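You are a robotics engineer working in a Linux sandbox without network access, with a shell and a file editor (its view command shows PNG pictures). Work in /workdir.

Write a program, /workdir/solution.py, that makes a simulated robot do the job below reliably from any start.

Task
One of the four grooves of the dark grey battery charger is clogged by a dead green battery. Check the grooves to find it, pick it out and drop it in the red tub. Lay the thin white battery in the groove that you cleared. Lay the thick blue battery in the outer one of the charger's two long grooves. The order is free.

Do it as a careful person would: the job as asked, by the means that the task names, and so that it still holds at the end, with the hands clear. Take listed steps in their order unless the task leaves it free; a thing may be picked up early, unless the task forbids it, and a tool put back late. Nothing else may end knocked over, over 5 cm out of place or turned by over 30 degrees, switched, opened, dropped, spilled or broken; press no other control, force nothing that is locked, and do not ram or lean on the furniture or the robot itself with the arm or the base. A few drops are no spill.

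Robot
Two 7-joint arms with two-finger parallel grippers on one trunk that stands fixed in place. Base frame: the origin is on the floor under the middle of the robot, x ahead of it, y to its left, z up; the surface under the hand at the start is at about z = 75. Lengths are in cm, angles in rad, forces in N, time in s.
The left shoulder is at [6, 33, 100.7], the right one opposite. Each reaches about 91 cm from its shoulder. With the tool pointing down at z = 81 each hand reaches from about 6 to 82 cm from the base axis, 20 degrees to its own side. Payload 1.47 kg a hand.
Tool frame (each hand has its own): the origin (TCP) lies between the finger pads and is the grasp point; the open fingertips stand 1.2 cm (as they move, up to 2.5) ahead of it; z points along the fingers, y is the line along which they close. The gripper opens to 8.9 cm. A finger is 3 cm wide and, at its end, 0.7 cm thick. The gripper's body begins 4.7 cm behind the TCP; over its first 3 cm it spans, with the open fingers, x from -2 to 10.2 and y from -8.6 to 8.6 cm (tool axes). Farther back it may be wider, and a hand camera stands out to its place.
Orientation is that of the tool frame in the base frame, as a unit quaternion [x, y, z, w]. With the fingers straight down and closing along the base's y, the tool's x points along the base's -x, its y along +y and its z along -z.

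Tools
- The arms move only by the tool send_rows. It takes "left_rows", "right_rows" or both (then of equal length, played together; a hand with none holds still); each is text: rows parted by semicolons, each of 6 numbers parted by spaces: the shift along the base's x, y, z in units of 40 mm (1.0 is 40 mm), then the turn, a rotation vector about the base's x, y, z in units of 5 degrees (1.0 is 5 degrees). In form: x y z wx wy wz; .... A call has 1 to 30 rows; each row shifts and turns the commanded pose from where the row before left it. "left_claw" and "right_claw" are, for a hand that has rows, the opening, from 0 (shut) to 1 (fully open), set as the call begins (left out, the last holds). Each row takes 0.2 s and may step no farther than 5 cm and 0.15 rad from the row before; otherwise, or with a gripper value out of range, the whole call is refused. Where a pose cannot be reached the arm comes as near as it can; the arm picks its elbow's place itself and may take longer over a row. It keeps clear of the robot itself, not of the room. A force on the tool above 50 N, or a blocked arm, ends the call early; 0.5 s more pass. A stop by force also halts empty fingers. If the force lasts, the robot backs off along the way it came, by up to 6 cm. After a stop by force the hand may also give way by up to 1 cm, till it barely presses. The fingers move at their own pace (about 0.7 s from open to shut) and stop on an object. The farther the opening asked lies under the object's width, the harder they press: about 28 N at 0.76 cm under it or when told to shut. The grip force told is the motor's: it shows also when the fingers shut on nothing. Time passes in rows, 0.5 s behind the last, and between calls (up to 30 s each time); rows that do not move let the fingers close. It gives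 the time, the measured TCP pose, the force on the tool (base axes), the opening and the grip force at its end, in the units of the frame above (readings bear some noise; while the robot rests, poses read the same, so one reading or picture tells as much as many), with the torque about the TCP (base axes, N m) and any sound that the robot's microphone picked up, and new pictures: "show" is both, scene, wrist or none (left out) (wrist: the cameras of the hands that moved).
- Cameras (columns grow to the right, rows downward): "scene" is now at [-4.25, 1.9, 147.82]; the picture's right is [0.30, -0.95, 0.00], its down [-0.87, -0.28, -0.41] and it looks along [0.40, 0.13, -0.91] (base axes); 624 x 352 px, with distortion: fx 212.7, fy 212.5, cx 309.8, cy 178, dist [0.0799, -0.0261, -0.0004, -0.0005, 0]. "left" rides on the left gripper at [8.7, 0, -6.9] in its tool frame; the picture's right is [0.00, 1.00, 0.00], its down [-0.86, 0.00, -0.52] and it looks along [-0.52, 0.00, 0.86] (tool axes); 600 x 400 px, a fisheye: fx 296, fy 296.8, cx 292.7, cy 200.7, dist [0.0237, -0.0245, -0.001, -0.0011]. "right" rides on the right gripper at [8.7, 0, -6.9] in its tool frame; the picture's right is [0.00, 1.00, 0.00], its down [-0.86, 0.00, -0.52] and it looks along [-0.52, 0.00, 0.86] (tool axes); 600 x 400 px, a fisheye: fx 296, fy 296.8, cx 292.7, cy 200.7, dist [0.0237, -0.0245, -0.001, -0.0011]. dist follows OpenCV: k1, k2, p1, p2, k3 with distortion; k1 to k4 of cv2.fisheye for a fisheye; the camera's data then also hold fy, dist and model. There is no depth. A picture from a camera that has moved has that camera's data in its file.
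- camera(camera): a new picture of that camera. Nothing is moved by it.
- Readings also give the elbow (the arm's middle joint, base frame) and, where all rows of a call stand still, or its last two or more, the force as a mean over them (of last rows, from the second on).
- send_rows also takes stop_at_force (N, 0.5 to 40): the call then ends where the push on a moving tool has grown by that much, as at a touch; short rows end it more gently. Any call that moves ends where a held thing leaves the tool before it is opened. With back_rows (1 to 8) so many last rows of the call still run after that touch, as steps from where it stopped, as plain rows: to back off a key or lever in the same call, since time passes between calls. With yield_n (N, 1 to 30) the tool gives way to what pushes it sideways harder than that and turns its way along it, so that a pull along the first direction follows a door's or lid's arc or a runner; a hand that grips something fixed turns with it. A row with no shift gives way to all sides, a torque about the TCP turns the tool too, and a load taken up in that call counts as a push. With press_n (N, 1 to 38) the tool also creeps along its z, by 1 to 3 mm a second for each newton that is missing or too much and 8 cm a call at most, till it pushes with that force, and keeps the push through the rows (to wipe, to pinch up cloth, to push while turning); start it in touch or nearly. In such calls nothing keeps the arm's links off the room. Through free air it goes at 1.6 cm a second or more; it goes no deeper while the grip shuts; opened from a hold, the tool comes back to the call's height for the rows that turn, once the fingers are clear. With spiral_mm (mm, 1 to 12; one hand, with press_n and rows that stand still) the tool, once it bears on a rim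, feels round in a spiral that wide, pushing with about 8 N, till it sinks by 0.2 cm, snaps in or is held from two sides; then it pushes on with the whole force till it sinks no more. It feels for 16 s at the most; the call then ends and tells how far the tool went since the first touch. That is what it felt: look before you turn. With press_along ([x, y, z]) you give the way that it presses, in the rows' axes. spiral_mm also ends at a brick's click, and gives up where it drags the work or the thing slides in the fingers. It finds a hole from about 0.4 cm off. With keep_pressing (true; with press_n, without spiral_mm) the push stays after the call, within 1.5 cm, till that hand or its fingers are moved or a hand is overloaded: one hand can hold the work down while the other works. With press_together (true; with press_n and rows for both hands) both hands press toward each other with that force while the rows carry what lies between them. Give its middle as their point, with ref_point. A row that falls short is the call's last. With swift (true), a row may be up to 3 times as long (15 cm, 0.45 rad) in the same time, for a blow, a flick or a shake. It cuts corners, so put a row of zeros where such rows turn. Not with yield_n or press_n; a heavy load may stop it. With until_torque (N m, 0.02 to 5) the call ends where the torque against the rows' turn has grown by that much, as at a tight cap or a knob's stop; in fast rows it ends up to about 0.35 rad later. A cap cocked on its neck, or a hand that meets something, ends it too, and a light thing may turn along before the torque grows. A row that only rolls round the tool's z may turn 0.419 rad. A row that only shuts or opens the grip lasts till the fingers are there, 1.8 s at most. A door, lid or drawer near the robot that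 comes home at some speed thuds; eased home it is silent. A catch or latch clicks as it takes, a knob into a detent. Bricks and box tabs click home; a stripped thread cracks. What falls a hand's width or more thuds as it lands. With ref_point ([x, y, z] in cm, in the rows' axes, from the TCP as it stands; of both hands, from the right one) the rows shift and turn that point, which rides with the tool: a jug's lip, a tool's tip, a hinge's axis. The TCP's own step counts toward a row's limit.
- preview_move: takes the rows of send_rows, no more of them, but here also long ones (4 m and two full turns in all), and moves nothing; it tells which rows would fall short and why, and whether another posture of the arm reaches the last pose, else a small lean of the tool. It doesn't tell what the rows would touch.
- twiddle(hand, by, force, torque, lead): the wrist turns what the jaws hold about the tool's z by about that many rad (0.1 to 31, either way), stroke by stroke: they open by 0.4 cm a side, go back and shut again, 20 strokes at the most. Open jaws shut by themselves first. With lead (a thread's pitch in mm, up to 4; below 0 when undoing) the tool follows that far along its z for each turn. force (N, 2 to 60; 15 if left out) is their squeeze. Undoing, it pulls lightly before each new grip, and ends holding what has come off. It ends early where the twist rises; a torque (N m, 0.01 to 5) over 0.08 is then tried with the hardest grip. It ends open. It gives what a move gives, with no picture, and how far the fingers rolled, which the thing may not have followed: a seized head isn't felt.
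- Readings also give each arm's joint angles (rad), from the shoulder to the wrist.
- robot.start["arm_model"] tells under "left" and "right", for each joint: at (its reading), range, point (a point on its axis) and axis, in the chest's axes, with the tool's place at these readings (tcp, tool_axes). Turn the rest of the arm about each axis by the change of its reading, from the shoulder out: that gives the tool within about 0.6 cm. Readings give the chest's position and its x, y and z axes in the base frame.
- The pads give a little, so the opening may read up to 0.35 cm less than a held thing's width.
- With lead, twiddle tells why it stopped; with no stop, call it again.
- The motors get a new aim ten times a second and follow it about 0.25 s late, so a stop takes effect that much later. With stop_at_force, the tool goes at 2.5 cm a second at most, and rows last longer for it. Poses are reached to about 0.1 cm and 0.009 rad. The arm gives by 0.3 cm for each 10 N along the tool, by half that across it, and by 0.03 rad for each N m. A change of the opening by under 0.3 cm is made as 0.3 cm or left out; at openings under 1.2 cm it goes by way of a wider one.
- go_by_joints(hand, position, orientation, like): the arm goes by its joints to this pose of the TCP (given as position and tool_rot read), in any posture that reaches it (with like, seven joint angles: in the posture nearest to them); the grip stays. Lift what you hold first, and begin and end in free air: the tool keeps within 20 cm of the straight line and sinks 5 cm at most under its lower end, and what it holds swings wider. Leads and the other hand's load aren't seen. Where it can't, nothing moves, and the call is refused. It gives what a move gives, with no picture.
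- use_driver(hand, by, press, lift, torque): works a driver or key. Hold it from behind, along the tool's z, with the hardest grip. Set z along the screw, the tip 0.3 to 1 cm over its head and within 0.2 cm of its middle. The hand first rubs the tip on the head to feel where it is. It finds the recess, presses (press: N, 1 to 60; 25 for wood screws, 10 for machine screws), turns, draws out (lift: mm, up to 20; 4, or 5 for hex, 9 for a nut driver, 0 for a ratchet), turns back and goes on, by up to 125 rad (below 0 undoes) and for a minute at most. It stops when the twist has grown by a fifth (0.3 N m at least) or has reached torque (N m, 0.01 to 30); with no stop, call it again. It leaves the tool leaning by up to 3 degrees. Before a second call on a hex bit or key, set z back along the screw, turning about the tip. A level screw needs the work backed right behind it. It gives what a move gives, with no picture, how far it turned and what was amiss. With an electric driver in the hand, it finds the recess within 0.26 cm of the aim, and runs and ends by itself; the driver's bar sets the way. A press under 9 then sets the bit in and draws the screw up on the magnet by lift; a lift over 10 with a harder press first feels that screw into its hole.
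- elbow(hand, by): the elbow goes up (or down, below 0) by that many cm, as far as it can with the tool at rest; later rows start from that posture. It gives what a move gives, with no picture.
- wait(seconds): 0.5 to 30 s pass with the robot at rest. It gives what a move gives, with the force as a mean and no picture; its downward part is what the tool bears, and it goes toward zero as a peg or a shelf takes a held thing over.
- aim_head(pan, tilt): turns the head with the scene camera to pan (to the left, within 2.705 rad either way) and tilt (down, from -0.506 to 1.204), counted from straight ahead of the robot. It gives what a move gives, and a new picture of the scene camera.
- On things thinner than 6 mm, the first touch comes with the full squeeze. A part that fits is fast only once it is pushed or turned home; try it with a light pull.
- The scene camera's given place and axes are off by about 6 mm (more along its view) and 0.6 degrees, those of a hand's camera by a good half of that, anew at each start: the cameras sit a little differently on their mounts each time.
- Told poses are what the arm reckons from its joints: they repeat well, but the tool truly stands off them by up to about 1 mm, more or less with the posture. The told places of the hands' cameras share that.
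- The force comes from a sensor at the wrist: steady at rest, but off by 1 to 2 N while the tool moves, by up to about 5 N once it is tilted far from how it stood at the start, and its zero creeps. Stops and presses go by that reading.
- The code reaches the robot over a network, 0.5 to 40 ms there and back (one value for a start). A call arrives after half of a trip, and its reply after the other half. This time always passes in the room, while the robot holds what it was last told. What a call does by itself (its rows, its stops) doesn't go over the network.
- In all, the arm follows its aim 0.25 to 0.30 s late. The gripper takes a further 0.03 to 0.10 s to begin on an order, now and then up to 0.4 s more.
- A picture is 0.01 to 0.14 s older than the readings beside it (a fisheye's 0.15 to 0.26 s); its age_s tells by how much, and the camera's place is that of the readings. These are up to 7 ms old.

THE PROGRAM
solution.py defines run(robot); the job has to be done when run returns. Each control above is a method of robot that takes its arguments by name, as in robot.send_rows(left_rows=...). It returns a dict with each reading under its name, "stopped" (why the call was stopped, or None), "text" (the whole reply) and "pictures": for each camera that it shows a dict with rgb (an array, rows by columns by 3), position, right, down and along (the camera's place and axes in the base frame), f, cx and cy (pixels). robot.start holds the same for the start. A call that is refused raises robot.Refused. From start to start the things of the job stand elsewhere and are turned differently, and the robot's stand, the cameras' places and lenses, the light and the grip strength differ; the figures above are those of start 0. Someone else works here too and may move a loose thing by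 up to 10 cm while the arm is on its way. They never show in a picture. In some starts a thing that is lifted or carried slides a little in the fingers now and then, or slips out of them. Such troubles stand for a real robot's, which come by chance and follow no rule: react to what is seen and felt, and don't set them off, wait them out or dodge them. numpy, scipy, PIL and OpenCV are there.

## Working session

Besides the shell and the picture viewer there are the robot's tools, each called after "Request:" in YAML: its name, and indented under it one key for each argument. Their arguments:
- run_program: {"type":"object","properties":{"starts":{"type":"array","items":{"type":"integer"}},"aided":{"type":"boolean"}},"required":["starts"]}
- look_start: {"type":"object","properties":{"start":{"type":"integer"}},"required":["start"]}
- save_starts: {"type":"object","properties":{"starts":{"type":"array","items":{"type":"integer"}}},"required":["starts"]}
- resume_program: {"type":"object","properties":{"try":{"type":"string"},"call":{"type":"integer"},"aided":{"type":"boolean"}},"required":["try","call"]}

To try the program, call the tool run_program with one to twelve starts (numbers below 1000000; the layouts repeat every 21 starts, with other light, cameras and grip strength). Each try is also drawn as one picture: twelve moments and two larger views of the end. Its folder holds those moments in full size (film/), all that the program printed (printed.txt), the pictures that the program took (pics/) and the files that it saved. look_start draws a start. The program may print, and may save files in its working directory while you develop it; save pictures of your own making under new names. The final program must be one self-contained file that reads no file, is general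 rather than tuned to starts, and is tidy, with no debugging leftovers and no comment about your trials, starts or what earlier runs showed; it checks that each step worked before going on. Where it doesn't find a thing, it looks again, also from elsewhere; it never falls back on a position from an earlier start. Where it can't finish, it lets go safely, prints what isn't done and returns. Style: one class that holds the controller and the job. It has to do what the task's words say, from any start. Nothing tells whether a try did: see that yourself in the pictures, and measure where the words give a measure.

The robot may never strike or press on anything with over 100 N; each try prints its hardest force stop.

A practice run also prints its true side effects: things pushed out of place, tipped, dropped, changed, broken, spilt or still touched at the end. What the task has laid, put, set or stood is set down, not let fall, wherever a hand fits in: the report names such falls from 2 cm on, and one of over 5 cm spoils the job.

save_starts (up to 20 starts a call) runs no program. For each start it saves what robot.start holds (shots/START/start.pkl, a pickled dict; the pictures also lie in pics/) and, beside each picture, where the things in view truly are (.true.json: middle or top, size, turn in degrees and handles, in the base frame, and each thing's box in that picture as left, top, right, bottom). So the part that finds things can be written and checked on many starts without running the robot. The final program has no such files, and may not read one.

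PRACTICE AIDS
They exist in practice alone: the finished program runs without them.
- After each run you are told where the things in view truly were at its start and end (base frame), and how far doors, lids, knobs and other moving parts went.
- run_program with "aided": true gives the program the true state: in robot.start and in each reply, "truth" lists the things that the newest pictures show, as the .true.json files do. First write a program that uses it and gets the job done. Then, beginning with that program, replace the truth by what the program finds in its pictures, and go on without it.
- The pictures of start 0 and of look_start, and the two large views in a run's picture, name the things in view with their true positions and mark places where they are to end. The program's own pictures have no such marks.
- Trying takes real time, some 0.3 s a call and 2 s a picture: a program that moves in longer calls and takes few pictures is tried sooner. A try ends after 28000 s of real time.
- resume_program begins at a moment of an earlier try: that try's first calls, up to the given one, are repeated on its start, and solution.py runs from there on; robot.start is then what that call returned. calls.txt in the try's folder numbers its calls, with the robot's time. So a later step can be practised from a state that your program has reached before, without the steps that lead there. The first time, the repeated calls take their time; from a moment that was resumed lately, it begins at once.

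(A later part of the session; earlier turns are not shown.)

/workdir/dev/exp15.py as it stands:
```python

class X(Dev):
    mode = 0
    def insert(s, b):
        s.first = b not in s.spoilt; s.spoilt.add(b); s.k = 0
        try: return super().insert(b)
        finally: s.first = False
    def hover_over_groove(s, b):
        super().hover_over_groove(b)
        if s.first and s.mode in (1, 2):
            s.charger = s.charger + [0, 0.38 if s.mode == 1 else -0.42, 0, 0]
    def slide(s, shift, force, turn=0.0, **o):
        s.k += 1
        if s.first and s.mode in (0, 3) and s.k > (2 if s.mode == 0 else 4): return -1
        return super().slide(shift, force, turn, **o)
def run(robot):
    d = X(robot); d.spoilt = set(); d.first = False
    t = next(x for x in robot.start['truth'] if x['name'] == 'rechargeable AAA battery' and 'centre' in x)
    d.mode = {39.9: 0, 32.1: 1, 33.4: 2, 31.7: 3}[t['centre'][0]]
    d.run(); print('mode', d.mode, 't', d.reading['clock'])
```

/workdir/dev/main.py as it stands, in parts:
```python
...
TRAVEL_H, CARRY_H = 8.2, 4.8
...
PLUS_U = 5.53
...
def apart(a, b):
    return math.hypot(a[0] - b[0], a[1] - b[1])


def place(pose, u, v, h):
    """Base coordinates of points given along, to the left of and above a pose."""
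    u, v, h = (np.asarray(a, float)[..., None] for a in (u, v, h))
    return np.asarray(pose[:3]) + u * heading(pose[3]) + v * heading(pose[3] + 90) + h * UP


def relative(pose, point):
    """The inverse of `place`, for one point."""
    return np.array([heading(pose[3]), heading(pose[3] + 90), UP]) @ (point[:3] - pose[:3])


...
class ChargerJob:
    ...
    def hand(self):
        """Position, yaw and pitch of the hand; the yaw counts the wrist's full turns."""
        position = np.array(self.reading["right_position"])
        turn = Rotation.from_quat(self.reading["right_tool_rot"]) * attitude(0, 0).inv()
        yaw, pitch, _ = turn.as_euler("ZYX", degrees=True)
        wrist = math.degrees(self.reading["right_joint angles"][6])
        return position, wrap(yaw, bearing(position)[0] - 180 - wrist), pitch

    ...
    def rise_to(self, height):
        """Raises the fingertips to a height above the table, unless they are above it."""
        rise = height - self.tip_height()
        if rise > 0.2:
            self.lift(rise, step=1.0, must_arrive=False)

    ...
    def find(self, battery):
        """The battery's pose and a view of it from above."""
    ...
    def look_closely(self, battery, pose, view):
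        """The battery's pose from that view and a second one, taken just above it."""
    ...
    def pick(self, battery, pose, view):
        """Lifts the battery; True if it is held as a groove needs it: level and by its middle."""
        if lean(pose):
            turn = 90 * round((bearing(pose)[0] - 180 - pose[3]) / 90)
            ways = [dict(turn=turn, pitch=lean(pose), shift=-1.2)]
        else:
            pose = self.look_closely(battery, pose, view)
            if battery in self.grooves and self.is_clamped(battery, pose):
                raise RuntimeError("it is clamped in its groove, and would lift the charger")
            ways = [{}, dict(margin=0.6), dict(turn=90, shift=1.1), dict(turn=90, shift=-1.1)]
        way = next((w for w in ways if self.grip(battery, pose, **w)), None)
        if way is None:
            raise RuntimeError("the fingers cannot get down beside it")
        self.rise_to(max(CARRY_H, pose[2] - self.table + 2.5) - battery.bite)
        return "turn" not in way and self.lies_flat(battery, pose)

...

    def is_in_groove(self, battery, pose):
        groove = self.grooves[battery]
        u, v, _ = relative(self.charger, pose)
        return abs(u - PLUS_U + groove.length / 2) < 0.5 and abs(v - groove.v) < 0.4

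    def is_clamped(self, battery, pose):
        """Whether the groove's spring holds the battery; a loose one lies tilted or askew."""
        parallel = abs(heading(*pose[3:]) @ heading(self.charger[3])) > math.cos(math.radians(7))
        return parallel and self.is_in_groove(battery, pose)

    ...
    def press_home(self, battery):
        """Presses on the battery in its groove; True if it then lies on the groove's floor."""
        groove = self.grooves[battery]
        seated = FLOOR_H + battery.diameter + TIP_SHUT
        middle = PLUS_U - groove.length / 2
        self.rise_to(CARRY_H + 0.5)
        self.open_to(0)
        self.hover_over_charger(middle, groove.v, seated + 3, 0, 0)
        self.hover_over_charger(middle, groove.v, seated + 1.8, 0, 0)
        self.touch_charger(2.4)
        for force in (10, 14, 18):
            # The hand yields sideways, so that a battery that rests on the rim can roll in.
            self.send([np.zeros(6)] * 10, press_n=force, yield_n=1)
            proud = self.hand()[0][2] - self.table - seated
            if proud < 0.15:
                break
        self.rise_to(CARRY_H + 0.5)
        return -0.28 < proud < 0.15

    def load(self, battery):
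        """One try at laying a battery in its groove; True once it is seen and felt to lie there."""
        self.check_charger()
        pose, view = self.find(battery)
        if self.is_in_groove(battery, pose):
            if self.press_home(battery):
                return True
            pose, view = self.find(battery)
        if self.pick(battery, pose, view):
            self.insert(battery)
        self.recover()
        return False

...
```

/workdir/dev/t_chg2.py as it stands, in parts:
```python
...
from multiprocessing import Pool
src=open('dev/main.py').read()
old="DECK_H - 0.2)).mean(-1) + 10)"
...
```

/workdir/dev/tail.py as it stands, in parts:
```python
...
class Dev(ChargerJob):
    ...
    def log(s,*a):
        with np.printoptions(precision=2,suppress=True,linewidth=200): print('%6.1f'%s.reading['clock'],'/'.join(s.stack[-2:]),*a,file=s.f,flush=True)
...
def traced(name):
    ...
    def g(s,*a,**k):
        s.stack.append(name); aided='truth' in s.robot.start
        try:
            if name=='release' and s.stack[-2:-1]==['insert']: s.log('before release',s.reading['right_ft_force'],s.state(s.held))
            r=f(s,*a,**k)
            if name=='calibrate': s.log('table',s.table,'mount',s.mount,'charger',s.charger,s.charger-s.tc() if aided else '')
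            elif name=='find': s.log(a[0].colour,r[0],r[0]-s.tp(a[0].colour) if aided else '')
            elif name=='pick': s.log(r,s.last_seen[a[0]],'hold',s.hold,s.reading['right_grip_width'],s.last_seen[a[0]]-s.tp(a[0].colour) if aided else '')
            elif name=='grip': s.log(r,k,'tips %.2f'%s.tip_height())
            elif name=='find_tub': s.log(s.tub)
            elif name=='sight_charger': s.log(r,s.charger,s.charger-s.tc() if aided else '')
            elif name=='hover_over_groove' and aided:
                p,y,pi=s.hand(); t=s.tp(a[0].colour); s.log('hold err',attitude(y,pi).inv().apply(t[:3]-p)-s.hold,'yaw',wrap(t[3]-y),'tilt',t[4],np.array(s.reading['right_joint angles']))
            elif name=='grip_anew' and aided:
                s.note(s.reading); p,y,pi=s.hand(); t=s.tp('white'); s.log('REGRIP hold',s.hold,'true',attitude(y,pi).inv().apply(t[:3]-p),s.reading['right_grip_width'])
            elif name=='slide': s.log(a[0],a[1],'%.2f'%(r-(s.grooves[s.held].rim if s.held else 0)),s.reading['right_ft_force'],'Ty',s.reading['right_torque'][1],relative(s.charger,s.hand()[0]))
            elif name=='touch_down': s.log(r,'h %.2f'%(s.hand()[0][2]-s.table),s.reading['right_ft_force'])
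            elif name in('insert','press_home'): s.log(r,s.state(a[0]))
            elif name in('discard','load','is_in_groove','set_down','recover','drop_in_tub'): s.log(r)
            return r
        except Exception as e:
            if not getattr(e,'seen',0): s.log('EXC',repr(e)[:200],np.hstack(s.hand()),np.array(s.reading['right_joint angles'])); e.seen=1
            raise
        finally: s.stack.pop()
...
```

```bash
cd /workdir && for s in 3004 3005 3006 3009; do echo == $s; grep -E "insert/slide 0 9|PRESS|load/press_home|load/insert|EXC|load/pick False" runs/045_start$s/log.txt | cut -c1-125; done
```

```text
== 3004
 156.7 load/insert None true uvh [ 3.1  -5.65  2.8 ] yaw -1 tilt 15.0 spr [] chg [ 57.  -10.8  75.   -3. ]
 183.1 load/press_home PRESS 10 [ 3.47 -5.64  5.96] [-2.98  0.34] [0.4, 0.1, 9.6] j2 0.593
 185.6 load/press_home PRESS 14 [ 3.56 -5.61  5.88] [-2.98  2.19] [1.1, -0.6, 13.0] j2 0.618
 188.2 load/press_home PRESS 18 [ 3.25 -5.59  5.19] [-3.32  1.95] [0.1, 0.6, 15.8] j2 0.62
 191.1 load/press_home True true uvh [ 3.3  -5.64  2.3 ] yaw 0 tilt 2.0 spr [0.19] chg [ 57.  -10.8  75.   -3. ]
 238.4 load/insert None true uvh [2.   5.71 3.4 ] yaw 0 tilt 16.0 spr [0.19] chg [ 57.  -10.8  75.   -3. ]
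 264.1 load/press_home PRESS 10 [2.45 5.82 6.9 ] [-3.32  0.35] [1.4, 0.1, 9.2] j2 0.777
 266.7 load/press_home PRESS 14 [2.53 5.84 6.82] [-3.21  1.84] [0.6, 0.4, 12.7] j2 0.799
 269.3 load/press_home PRESS 18 [2.63 5.8  6.73] [-2.97  4.25] [3.0, 0.2, 17.7] j2 0.829
 273.2 load/press_home False true uvh [1.8 5.7 3.4] yaw 0 tilt 16.0 spr [0.19] chg [ 57.  -10.8  75.   -3. ]
 297.8 load/pick False [ 59.1   -5.23  78.4   -3.48 -17.9 ] hold [ 0.05 -0.    2.1 ] 1.6 [ -0.    -0.03  -0.    -0.48 -33.9 ]
 362.9 insert/slide 0 9 -0.04 [-4.0, -1.1, 9.5] Ty 0.03 [2.47 5.75 5.41]
 369.4 load/insert None true uvh [2.3  5.83 3.5 ] yaw 0 tilt 1.0 spr [0.17, 0.19] chg [ 57.  -10.8  75.   -3. ]
 395.6 load/press_home PRESS 10 [2.27 5.76 5.74] [-3.21 -0.34] [-0.7, -0.1, 10.4] j2 0.782
 398.2 load/press_home True true uvh [2.3  5.83 2.6 ] yaw 0 tilt 9.0 spr [0.19, 0.19] chg [ 57.  -10.8  75.   -3. ]
== 3005
 157.4 insert/slide 0 9 0.29 [-3.0, 0.6, 8.4] Ty -0.07 [ 3.45 -5.58  5.32]
 164.1 load/insert None true uvh [ 3.37 -5.03  3.1 ] yaw 0 tilt 2.0 spr [] chg [57.  -5.8 75.  -3. ]
 194.3 load/pick False [ 60.06 -10.99  78.15  -3.3    2.69] hold [-0.04  0.    1.95] 0.99 [-0.04  0.01  0.05 -0.3   0.69]
 277.8 insert/slide 0 9 -0.02 [-3.0, -1.6, 6.9] Ty -0.05 [ 3.38 -5.69  5.01]
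 284.9 load/insert None true uvh [ 3.39 -5.53  2.8 ] yaw 0 tilt 1.0 spr [0.18] chg [57.  -5.8 75.  -3. ]
 313.2 load/press_home PRESS 10 [ 3.37 -5.61  5.16] [-2.98 -0.34] [0.6, -0.5, 9.8] j2 0.702
 316.0 load/press_home True true uvh [ 3.39 -5.53  2.3 ] yaw 0 tilt 1.0 spr [0.19] chg [57.  -5.8 75.  -3. ]
 370.7 insert/slide 0 9 0.24 [-5.3, -4.0, 10.2] Ty -0.08 [2.27 5.75 5.69]
 377.4 load/insert None true uvh [2.28 6.23 3.7 ] yaw 0 tilt 1.0 spr [0.13, 0.19] chg [57.1 -5.8 75.  -3. ]
 396.8 load/pick EXC RuntimeError('it is clamped in its groove, and would lift the charger') [59.59  0.33 84.52 -2.29 -0.11] 
 416.9 load/pick EXC RuntimeError('it is clamped in its groove, and would lift the charger') [59.57  0.32 84.5  -2.64 -0.34] 
 437.1 load/pick EXC RuntimeError('it is clamped in its groove, and would lift the charger') [59.58  0.33 84.56 -2.98 -0.34] 
 457.7 load/pick EXC RuntimeError('it is clamped in its groove, and would lift the charger') [59.57  0.29 84.6  -2.63  0.35] 
 489.9 load/pick False [59.52  0.33 78.81 -2.8  -4.1 ] hold [-0.01  0.    2.05] 1.59 [-0.18  0.03  0.11  0.2  -5.1 ]
 558.9 insert/slide 0 9 0.16 [-2.9, -1.7, 8.3] Ty 0.02 [2.35 5.79 5.61]
 565.6 load/insert None true uvh [2.29 5.93 3.4 ] yaw 1 tilt 1.0 spr [0.17, 0.19] chg [57.  -5.8 75.  -3. ]
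 592.7 load/press_home PRESS 10 [2.33 5.83 5.8 ] [-2.64 -0.22] [0.5, -0.2, 8.6] j2 0.881
 595.3 load/press_home True true uvh [2.3  5.83 2.6 ] yaw 0 tilt 5.0 spr [0.19, 0.19] chg [57.  -5.8 75.  -3. ]
== 3006
 166.0 insert/slide 0 9 0.18 [-3.9, -0.2, 8.5] Ty 0.05 [ 3.42 -5.6   5.21]
 172.4 load/insert None true uvh [ 3.32 -5.93  2.8 ] yaw 0 tilt 2.0 spr [0.18] chg [57.  -5.8 75.  -3. ]
 199.1 load/press_home PRESS 10 [ 3.37 -5.65  5.18] [-2.64 -0.34] [-0.7, 0.5, 10.1] j2 0.693
 201.8 load/press_home True true uvh [ 3.3  -5.73  2.3 ] yaw 0 tilt 12.0 spr [0.19] chg [57.  -5.8 75.  -3. ]
 254.5 insert/slide 0 9 0.43 [0.0, -0.2, 6.5] Ty 0.01 [2.32 5.9  5.88]
 260.9 load/insert None true uvh [2.21 5.52 3.  ] yaw 1 tilt 1.0 spr [0.18, 0.19] chg [56.9 -5.9 75.  -3. ]
 287.9 load/press_home PRESS 10 [2.27 5.72 5.78] [-2.41 -0.23] [-0.8, -0.9, 10.1] j2 0.881
 290.6 load/press_home True true uvh [2.21 5.62 2.6 ] yaw 0 tilt 0.0 spr [0.19, 0.19] chg [56.9 -5.9 75.  -3. ]
== 3009
 159.6 load/insert None true uvh [ 3.2  -5.64  2.8 ] yaw -3 tilt 14.0 spr [] chg [57.  -5.8 75.  -3. ]
 185.4 load/press_home PRESS 10 [ 3.47 -5.56  6.03] [-3.09  0.24] [0.4, -0.5, 10.2] j2 0.682
 187.9 load/press_home PRESS 14 [ 3.2  -5.63  5.23] [-2.86  1.15] [-4.0, -0.8, 12.6] j2 0.7
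 190.6 load/press_home True true uvh [ 3.3  -5.64  2.3 ] yaw -1 tilt 12.0 spr [0.2] chg [57.  -5.8 75.  -3. ]
 240.6 load/insert None true uvh [2.   5.71 3.4 ] yaw 0 tilt 16.0 spr [0.2] chg [57.  -5.8 75.  -3. ]
 266.1 load/press_home PRESS 10 [2.43 5.75 6.89] [-3.09  0.93] [2.2, -0.4, 8.6] j2 0.881
 268.6 load/press_home PRESS 14 [2.48 5.75 6.84] [-3.21  2.18] [0.6, -0.8, 13.8] j2 0.901
 271.2 load/press_home PRESS 18 [2.57 5.75 6.78] [-3.11  4.12] [3.2, 0.0, 17.1] j2 0.929
 274.8 load/press_home False true uvh [1.81 5.6  3.4 ] yaw 0 tilt 16.0 spr [0.19] chg [57.  -5.8 75.  -3. ]
 298.9 load/pick False [ 59.07  -0.22  78.34  -3.3  -18.07] hold [0.   0.   2.16] 1.61 [ -0.03   0.08  -0.06  -0.3  -34.07]
 365.4 insert/slide 0 9 0.01 [-3.7, -1.5, 8.0] Ty 0.08 [2.41 5.78 5.46]
 371.8 load/insert None true uvh [2.29 5.93 3.4 ] yaw 0 tilt 1.0 spr [0.17, 0.19] chg [57.  -5.8 75.  -3. ]
 398.0 load/press_home PRESS 10 [2.34 5.71 5.79] [-3.09 -0.11] [0.0, -0.1, 9.0] j2 0.881
 400.6 load/press_home True true uvh [2.3  5.83 2.6 ] yaw 0 tilt 1.0 spr [0.19, 0.19] chg [57.  -5.8 75.  -3. ]
```

```bash
cd /workdir && python3 - <<'EOF'
s=open('dev/main.py').read()
def rep(old,new):
    global s
    assert s.count(old)==1, old
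    s=s.replace(old,new)
rep('''            if battery in self.grooves and self.is_clamped(battery, pose):
                raise RuntimeError("it is clamped in its groove, and would lift the charger")
''','')
rep('''    def is_in_groove(self, battery, pose):
        groove = self.grooves[battery]
        u, v, _ = relative(self.charger, pose)
        return abs(u - PLUS_U + groove.length / 2) < 0.5 and abs(v - groove.v) < 0.4
''','''    def is_in_groove(self, battery, pose, within=0.7):
        groove = self.grooves[battery]
        return apart(pose, place(self.charger, PLUS_U - groove.length / 2, groove.v, 0)) < within
''')
rep('''        """Presses on the battery in its groove; True if it then lies on the groove's floor."""''',
    '''        """Presses on the battery in its groove; True if it goes down to the groove's floor."""''')
rep('''            proud = self.hand()[0][2] - self.table - seated
            if proud < 0.15:
                break
        self.rise_to(CARRY_H + 0.5)
        return -0.28 < proud < 0.15
''','''            home = self.hand()[0][2] - self.table < seated + 0.15
            if home:
                break
        self.rise_to(CARRY_H + 0.5)
        return home
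''')
rep('''            if self.press_home(battery):
                return True
            pose, view = self.find(battery)
''','''            home = self.press_home(battery)
            pose, view = self.find(battery)
            if home and self.is_in_groove(battery, pose, within=0.45):
                return True
            if self.is_clamped(battery, self.look_closely(battery, pose, view)):
                raise RuntimeError("it is clamped in its groove, and a pull would lift the charger")
''')
rep('True once it is seen and felt to lie there','True once it is felt and seen to lie there')
open('dev/main.py','w').write(s)
t=open('dev/tail.py').read()
t=t.replace("""            elif name in('discard','load','is_in_groove',""","""            elif name=='is_in_groove': g_=s.grooves[a[0]]; s.log(r,k,relative(s.charger,a[1])[:2]-[PLUS_U-g_.length/2,g_.v])
            elif name in('discard','load',""")
open('dev/tail.py','w').write(t)
e=open('dev/exp15.py').read()
e=e.replace("{39.9: 0, 32.1: 1, 33.4: 2, 31.7: 3}","{39.9: 0, 32.1: 1, 33.4: 1, 31.7: 2}")
open('dev/exp15.py','w').write(e)
EOF
awk 'length>100' dev/main.py; cat dev/main.py dev/tail.py dev/exp15.py > solution.py
```

```text
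(no output)
```

Request:
run_program:
  starts: [3004,3005,3006,3009]
  aided: true

```text
start 3004: the program ran to its end; ended at 584 s after 290 calls; force stops 0; side effects: none; picture: runs/046_start3004/film.png
truly, at the start (base frame, cm): alkaline AAA battery middle [60.0, -17.0, 78.1], turned 2.0 degrees; tub for used batteries top [34.6, 11.3, 75.2], turned 176.0 degrees; rechargeable AAA battery middle [39.9, -17.4, 75.5], turned 85.0 degrees; charger's right small bay top [59.9, -16.7, 76.8], turned -93.0 degrees; lithium battery middle [41.5, -6.5, 75.8], turned -26.0 degrees; charger's left big bay top [59.5, -5.2, 76.8], turned -93.0 degrees; tub for used batteries middle [34.6, 11.3, 78.5], turned 176.0 degrees; battery charger middle [57.0, -10.8, 76.7], turned -93.0 degrees; tray for rechargeables middle [60.0, -30.0, 75.7], turned -94.0 degrees; battery tester middle [56.0, 3.8, 76.7], turned -86.0 degrees; tray for lithium batteries middle [70.5, -29.0, 75.9], turned -87.0 degrees
truly, at the end (base frame, cm): alkaline AAA battery middle [34.4, 11.2, 75.7], turned -123.0 degrees; tub for used batteries top [34.6, 11.3, 75.2], turned 176.0 degrees; rechargeable AAA battery middle [60.1, -16.6, 77.3], turned -3.0 degrees; charger's right small bay top [60.0, -16.7, 76.8], turned -93.0 degrees; lithium battery middle [59.6, -5.1, 77.6], turned -3.0 degrees; charger's left big bay top [59.5, -5.2, 76.8], turned -93.0 degrees; battery spring middle [58.0, -13.1, 77.4], slid to -0.0 (shut 0.0, open 0.3); battery spring middle [56.1, -9.1, 77.7], slid to -0.0 (shut 0.0, open 0.3); battery charger middle [57.0, -10.8, 76.7], turned -93.0 degrees; battery spring middle [56.2, -5.1, 77.7], slid to 0.19 (shut 0.0, open 0.3); tray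 for rechargeables middle [60.0, -30.0, 75.7], turned -94.0 degrees; battery spring middle [57.2, 1.8, 77.4], slid to -0.0 (shut 0.0, open 0.3); battery spring middle [54.9, 5.6, 77.7], slid to -0.0 (shut 0.0, open 0.3); battery tester middle [56.0, 3.8, 76.7], turned -86.0 degrees; tray for lithium batteries middle [70.5, -29.0, 75.9], turned -87.0 degrees; minus key middle [31.1, 80.8, 76.9], slid to -0.0 (shut 0.0, open 0.1)
truly, parts that move: minus key slides from 0 (shut) to 1 (open) mm: -0 at the start, -0 to -0 on the way, -0 at the end; plus key slides from 0 (shut) to 1 (open) mm: -0 at the start, -0 to -0 on the way, -0 at the end; fan key slides from 0 (shut) to 1 (open) mm: -0 at the start, -0 to -0 on the way, -0 at the end; mode key slides from 0 (shut) to 1 (open) mm: -0 at the start, -0 to -0 on the way, -0 at the end; power key slides from 0 (shut) to 1 (open) mm: -0 at the start, -0 to -0 on the way, -0 at the end; battery spring slides from 0 (shut) to 3 (open) mm: -0 at the start, -0 to 2 on the way, -0 at the end
mode 0 t 584.4

start 3005: the program ran to its end; ended at 472 s after 235 calls; force stops 0; side effects: none; picture: runs/046_start3005/film.png
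truly, at the start (base frame, cm): alkaline AAA battery middle [60.0, -12.0, 78.1], turned 2.0 degrees; tub for used batteries top [38.9, 14.8, 75.2], turned 122.0 degrees; rechargeable AAA battery middle [32.1, -11.8, 75.5], turned 20.0 degrees; charger's right small bay top [59.9, -11.7, 76.8], turned -93.0 degrees; lithium battery middle [40.1, -2.7, 75.8], turned -141.0 degrees; charger's left big bay top [59.5, -0.2, 76.8], turned -93.0 degrees; tub for used batteries middle [38.9, 14.8, 78.5], turned 122.0 degrees; battery tester middle [56.0, 8.8, 76.7], turned -86.0 degrees; battery charger middle [57.0, -5.8, 76.7], turned -93.0 degrees; eraser middle [71.0, 9.5, 75.6], turned -65.0 degrees
truly, at the end (base frame, cm): alkaline AAA battery middle [38.8, 14.7, 75.7], turned -125.0 degrees; tub for used batteries top [38.9, 14.8, 75.2], turned 122.0 degrees; rechargeable AAA battery middle [60.1, -11.1, 77.3], turned -1.0 degrees; charger's right small bay top [60.0, -11.1, 76.8], turned -92.0 degrees; lithium battery middle [59.4, 0.4, 77.6], turned -2.0 degrees; charger's left big bay top [59.3, 0.3, 76.8], turned -92.0 degrees; battery spring middle [58.0, -7.6, 77.4], slid to -0.0 (shut 0.0, open 0.3); tray for rechargeables middle [60.0, -25.0, 75.7], turned -94.0 degrees; battery spring middle [56.0, -3.6, 77.7], slid to -0.0 (shut 0.0, open 0.3); battery charger middle [57.0, -5.4, 76.7], turned -92.0 degrees; battery spring middle [55.9, 0.4, 77.7], slid to 0.19 (shut 0.0, open 0.3); tray for lithium batteries middle [70.5, -24.0, 75.9], turned -87.0 degrees; battery spring middle [57.2, 6.8, 77.4], slid to -0.0 (shut 0.0, open 0.3); battery spring middle [54.9, 10.6, 77.7], slid to -0.0 (shut 0.0, open 0.3); battery tester middle [56.0, 8.8, 76.7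], turned -86.0 degrees; tub for used batteries middle [38.9, 14.8, 78.5], turned 122.0 degrees
truly, parts that move: battery spring slides from 0 (shut) to 3 (open) mm: -0 at the start, -0 to 2.1 on the way, -0 at the end
Blue battery: it is clamped in its groove, and a pull would lift the charger.
mode 1 t 471.5

start 3006: the program ran to its end; ended at 312 s after 163 calls; force stops 0; side effects: none; picture: runs/046_start3006/film.png
truly, at the start (base frame, cm): alkaline AAA battery middle [60.0, -12.0, 78.1], turned 2.0 degrees; tub for used batteries top [35.7, 27.6, 75.2], turned -18.0 degrees; rechargeable AAA battery middle [33.4, -15.6, 75.5], turned 58.0 degrees; charger's right small bay top [59.9, -11.7, 76.8], turned -93.0 degrees; lithium battery middle [37.7, 3.8, 75.8], turned -87.0 degrees; charger's left big bay top [59.5, -0.2, 76.8], turned -93.0 degrees; tub for used batteries middle [35.7, 27.6, 78.5], turned -18.0 degrees; tray for rechargeables middle [60.0, -25.0, 75.7], turned -94.0 degrees; battery charger middle [57.0, -5.8, 76.7], turned -93.0 degrees; battery tester middle [56.0, 8.8, 76.7], turned -86.0 degrees; tray for lithium batteries middle [70.5, -24.0, 75.9], turned -87.0 degrees
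truly, at the end (base frame, cm): alkaline AAA battery middle [35.7, 27.5, 75.7], turned -116.0 degrees; tub for used batteries top [35.7, 27.6, 75.2], turned -18.0 degrees; rechargeable AAA battery middle [60.1, -11.7, 77.3], turned -3.0 degrees; charger's right small bay top [60.0, -11.6, 76.8], turned -93.0 degrees; lithium battery middle [59.6, 0.0, 77.6], turned -3.0 degrees; charger's left big bay top [59.5, -0.2, 76.8], turned -93.0 degrees; battery spring middle [57.6, -11.5, 77.4], slid to 0.18 (shut 0.0, open 0.3); battery spring middle [58.0, -8.0, 77.4], slid to -0.0 (shut 0.0, open 0.3); tray for rechargeables middle [60.0, -25.0, 75.7], turned -94.0 degrees; battery spring middle [56.2, -4.0, 77.7], slid to -0.0 (shut 0.0, open 0.3); battery charger middle [57.0, -5.7, 76.7], turned -93.0 degrees; battery spring middle [56.2, 0.0, 77.7], slid to 0.19 (shut 0.0, open 0.3); tray for lithium batteries middle [70.5, -24.0, 75.9], turned -87.0 degrees; battery spring middle [57.2, 6.8, 77.4], slid to -0.0 (shut 0.0, open 0.3); battery spring middle [54.9, 10.6, 77.7], slid to -0.0 (shut 0.0, open 0.3); battery tester middle [56.0, 8.8, 76.7], turned -86.0 degrees
truly, parts that move: plus key slides from 0 (shut) to 1 (open) mm: -0 at the start, -0 to -0 on the way, -0 at the end; minus key slides from 0 (shut) to 1 (open) mm: -0 at the start, -0 to -0 on the way, -0 at the end; battery spring slides from 0 (shut) to 3 (open) mm: -0 at the start, -0 to 1.9 on the way, -0 at the end
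mode 1 t 311.8

start 3009: the program ran to its end; ended at 308 s after 162 calls; force stops 0; side effects: none; picture: runs/046_start3009/film.png
truly, at the start (base frame, cm): alkaline AAA battery middle [60.0, -12.0, 78.1], turned 2.0 degrees; tub for used batteries top [27.8, 32.4, 75.2], turned -163.0 degrees; rechargeable AAA battery middle [31.7, -12.9, 75.5], turned 157.0 degrees; charger's right small bay top [59.9, -11.7, 76.8], turned -93.0 degrees; lithium battery middle [40.9, -3.0, 75.8], turned -24.0 degrees; charger's left big bay top [59.5, -0.2, 76.8], turned -93.0 degrees; battery spring middle [54.9, 10.6, 77.7], slid to -0.0 (shut 0.0, open 0.3); battery tester middle [56.0, 8.8, 76.7], turned -86.0 degrees; battery spring middle [56.3, -0.1, 77.7], slid to -0.0 (shut 0.0, open 0.3); battery spring middle [56.1, -4.1, 77.7], slid to -0.0 (shut 0.0, open 0.3); tray for rechargeables middle [60.0, -25.0, 75.7], turned -94.0 degrees; tub for used batteries middle [27.8, 32.4, 78.5], turned -163.0 degrees; battery charger middle [57.0, -5.8, 76.7], turned -93.0 degrees; eraser middle [71.0, 9.5, 75.6], turned -65.0 degrees; tray for lithium batteries middle [70.5, -24.0, 75.9], turned -87.0 degrees
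truly, at the end (base frame, cm): alkaline AAA battery middle [27.8, 32.5, 75.7], turned -109.0 degrees; tub for used batteries top [27.8, 32.4, 75.2], turned -163.0 degrees; rechargeable AAA battery middle [60.1, -11.8, 77.3], turned -3.0 degrees; charger's right small bay top [60.0, -11.7, 76.8], turned -93.0 degrees; lithium battery middle [59.6, -0.3, 77.6], turned -3.0 degrees; charger's left big bay top [59.5, -0.3, 76.8], turned -93.0 degrees; battery spring middle [57.6, -11.6, 77.4], slid to 0.19 (shut 0.0, open 0.3); battery spring middle [58.0, -8.1, 77.4], slid to -0.0 (shut 0.0, open 0.3); battery spring middle [56.1, -4.1, 77.7], slid to -0.0 (shut 0.0, open 0.3); tray for rechargeables middle [60.0, -25.0, 75.7], turned -94.0 degrees; battery charger middle [57.0, -5.8, 76.7], turned -93.0 degrees; battery spring middle [56.2, -0.1, 77.7], slid to 0.19 (shut 0.0, open 0.3); tray for lithium batteries middle [70.5, -24.0, 75.9], turned -87.0 degrees; battery spring middle [57.2, 6.8, 77.4], slid to -0.0 (shut 0.0, open 0.3); battery spring middle [54.9, 10.6, 77.7], slid to -0.0 (shut 0.0, open 0.3); battery tester middle [56.0, 8.8, 76.7], turned -86.0 degrees
truly, parts that move: battery spring slides from 0 (shut) to 3 (open) mm: -0 at the start, -0 to 2 on the way, -0 at the end; battery cover slides from 0 (shut) to 54 (open) mm: 0 at the start, 0 to 0 on the way, 0 at the end
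mode 2 t 308.2
```

```bash
cd /workdir && for s in 3004 3005 3006 3009; do echo == $s; grep -E "PRESS|load/press_home|load/insert|EXC|load/pick False|within" runs/046_start$s/log.txt | cut -c1-105; done
```

```text
== 3004
 157.7 load/insert None true uvh [ 3.   -5.65  2.8 ] yaw 0 tilt 15.0 spr [] chg [ 57.  -10.8  75.   -3. ]
 183.5 load/press_home PRESS 10 [ 3.54 -5.69  5.97] [-2.75  0.91] [0.5, 0.0, 9.6] j2 0.604
 186.1 load/press_home PRESS 14 [ 3.6  -5.64  5.89] [-2.87  2.41] [1.5, -0.3, 13.5] j2 0.625
 188.6 load/press_home PRESS 18 [ 3.68 -5.65  5.83] [-2.97  4.71] [1.3, -0.6, 18.9] j2 0.654
 191.3 load/press_home False true uvh [ 2.5  -5.68  2.9 ] yaw -1 tilt 17.0 spr [] chg [ 57.  -10.8  75.  
 236.3 load/pick False [ 59.21 -16.62  77.9   -4.12 -16.13] hold [ 0.05 -0.    2.21] 1.04 [  0.01  -0.02 
 322.4 load/insert None true uvh [ 3.39 -5.53  2.8 ] yaw 0 tilt 3.0 spr [0.18] chg [ 57.  -10.8  75.   -3
 350.5 load/press_home PRESS 10 [ 3.31 -5.69  5.17] [-2.64 -0.23] [-0.5, 0.4, 9.9] j2 0.609
 353.2 load/press_home True true uvh [ 3.4  -5.63  2.3 ] yaw 0 tilt 0.0 spr [0.19] chg [ 57.  -10.8  75. 
 360.1 load/is_in_groove True {'within': 0.45} [-0.03  0.04]
 402.8 load/insert None true uvh [1.9  5.81 3.4 ] yaw 0 tilt 16.0 spr [0.19] chg [ 57.  -10.8  75.   -3. 
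 428.5 load/press_home PRESS 10 [2.42 5.76 6.89] [-2.52  0.92] [1.0, -0.4, 8.8] j2 0.791
 431.1 load/press_home PRESS 14 [2.49 5.73 6.81] [-2.63  2.64] [1.5, 0.3, 14.1] j2 0.813
 433.6 load/press_home PRESS 18 [2.58 5.77 6.75] [-2.62  5.28] [1.9, -0.7, 17.8] j2 0.846
 437.5 load/press_home False true uvh [1.7 5.7 3.5] yaw -1 tilt 17.0 spr [0.19] chg [ 57.  -10.8  75.   -
 467.7 load/pick False [ 58.92  -5.28  78.47  -3.97 -18.73] hold [0.03 0.   2.02] 1.6 [ -0.08  -0.08  -0.
 542.4 load/insert None true uvh [2.3  5.83 3.4 ] yaw 1 tilt 1.0 spr [0.18, 0.19] chg [ 57.  -10.8  75.  
 568.8 load/press_home PRESS 10 [2.32 5.74 5.74] [-2.75  0.  ] [-0.6, -0.3, 9.9] j2 0.791
 571.5 load/press_home True true uvh [2.3  5.83 2.6 ] yaw 0 tilt 5.0 spr [0.19, 0.19] chg [ 57.  -10.8  7
 578.3 load/is_in_groove True {'within': 0.45} [-0.05  0.01]
== 3005
 163.8 load/insert None true uvh [ 3.15 -4.64  3.  ] yaw 0 tilt 40.0 spr [] chg [57.  -5.8 75.  -3. ]
 194.0 load/pick False [ 59.93 -10.58  77.91  -3.05   0.46] hold [-0.02  0.    2.19] 0.99 [  0.03   0.02 
 286.7 load/insert None true uvh [ 3.4  -5.63  2.8 ] yaw 0 tilt 40.0 spr [0.18] chg [57.  -5.8 75.  -3. ]
 315.4 load/press_home PRESS 10 [ 3.31 -5.63  5.17] [-2.75 -0.24] [-0.3, -0.7, 9.3] j2 0.696
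 318.2 load/press_home True true uvh [ 3.4  -5.63  2.3 ] yaw 0 tilt 36.0 spr [0.19] chg [57.  -5.8 75.  -
 325.1 load/is_in_groove True {'within': 0.45} [-0.04 -0.02]
 382.4 load/insert None true uvh [2.37 6.33 3.7 ] yaw 1 tilt 1.0 spr [0.09, 0.19] chg [57.  -5.8 75.  -3.
 408.4 load/press_home PRESS 10 [2.25 5.73 6.9 ] [-3.09 -0.23] [-0.8, -1.2, 9.7] j2 0.86
 411.1 load/press_home PRESS 14 [1.92 4.93 5.68] [-2.64  0.34] [-0.4, -2.0, 2.2] j2 0.862
 412.7 load/press_home True true uvh [2.2  5.88 2.9 ] yaw 1 tilt 71.0 spr [0.18, 0.19] chg [57.  -5.4 75.
 419.3 load/is_in_groove False {'within': 0.45} [-0.26  0.56]
 426.5 load EXC RuntimeError('it is clamped in its groove, and a pull would lift the charger') [59.39  0.
 455.5 load/press_home PRESS 10 [2.3  5.78 5.79] [-1.38 -0.11] [-0.4, -0.8, 9.7] j2 0.885
 458.3 load/press_home True true uvh [2.2  5.88 2.6 ] yaw 0 tilt 72.0 spr [0.19, 0.19] chg [57.  -5.4 75.
 464.9 load/is_in_groove True {'within': 0.45} [-0.01 -0.01]
== 3006
 171.2 load/insert None true uvh [ 3.39 -5.53  2.8 ] yaw -8 tilt 13.0 spr [] chg [57.  -5.8 75.  -3. ]
 197.1 load/press_home PRESS 10 [ 3.28 -5.61  5.17] [-2.98 -0.22] [0.1, 0.6, 9.2] j2 0.688
 199.8 load/press_home True true uvh [ 3.3  -5.73  2.3 ] yaw 0 tilt 11.0 spr [0.18] chg [57.  -5.8 75.  -
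 206.5 load/is_in_groove True {'within': 0.45} [ 0.03 -0.04]
 268.2 load/insert None true uvh [2.38 6.13 3.6 ] yaw 0 tilt 1.0 spr [0.16, 0.18] chg [57.  -5.8 75.  -3.
 293.9 load/press_home PRESS 10 [2.35 4.96 6.19] [-3.09  0.11] [-0.4, -4.8, 5.3] j2 0.876
 296.4 load/press_home PRESS 14 [2.18 4.66 5.34] [-3.09 -0.11] [0.0, -1.7, 12.9] j2 0.876
 299.1 load/press_home True true uvh [2.3  5.83 2.6 ] yaw 0 tilt 54.0 spr [0.19, 0.18] chg [57.  -5.7 75.
 305.5 load/is_in_groove True {'within': 0.45} [-0.09  0.17]
== 3009
 173.1 load/insert None true uvh [ 3.32 -5.93  2.8 ] yaw 0 tilt 2.0 spr [0.18] chg [57.  -5.8 75.  -3. ]
 200.8 load/press_home PRESS 10 [ 3.35 -5.66  5.23] [-2.98  0.23] [-1.5, -1.0, 11.2] j2 0.693
 203.4 load/press_home True true uvh [ 3.41 -5.83  2.3 ] yaw 0 tilt 2.0 spr [0.19] chg [57.  -5.8 75.  -3
 210.1 load/is_in_groove True {'within': 0.45} [-0.01 -0.07]
 266.9 load/insert None true uvh [2.31 5.53 3.4 ] yaw 0 tilt 2.0 spr [0.17, 0.19] chg [57.  -5.8 75.  -3.
 293.0 load/press_home PRESS 10 [2.29 5.75 5.83] [-2.98 -0.45] [-0.4, 0.0, 10.4] j2 0.881
 295.4 load/press_home True true uvh [2.31 5.63 2.6 ] yaw 0 tilt 2.0 spr [0.19, 0.19] chg [57.  -5.8 75. 
 302.0 load/is_in_groove True {'within': 0.45} [-0.05  0.01]
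```

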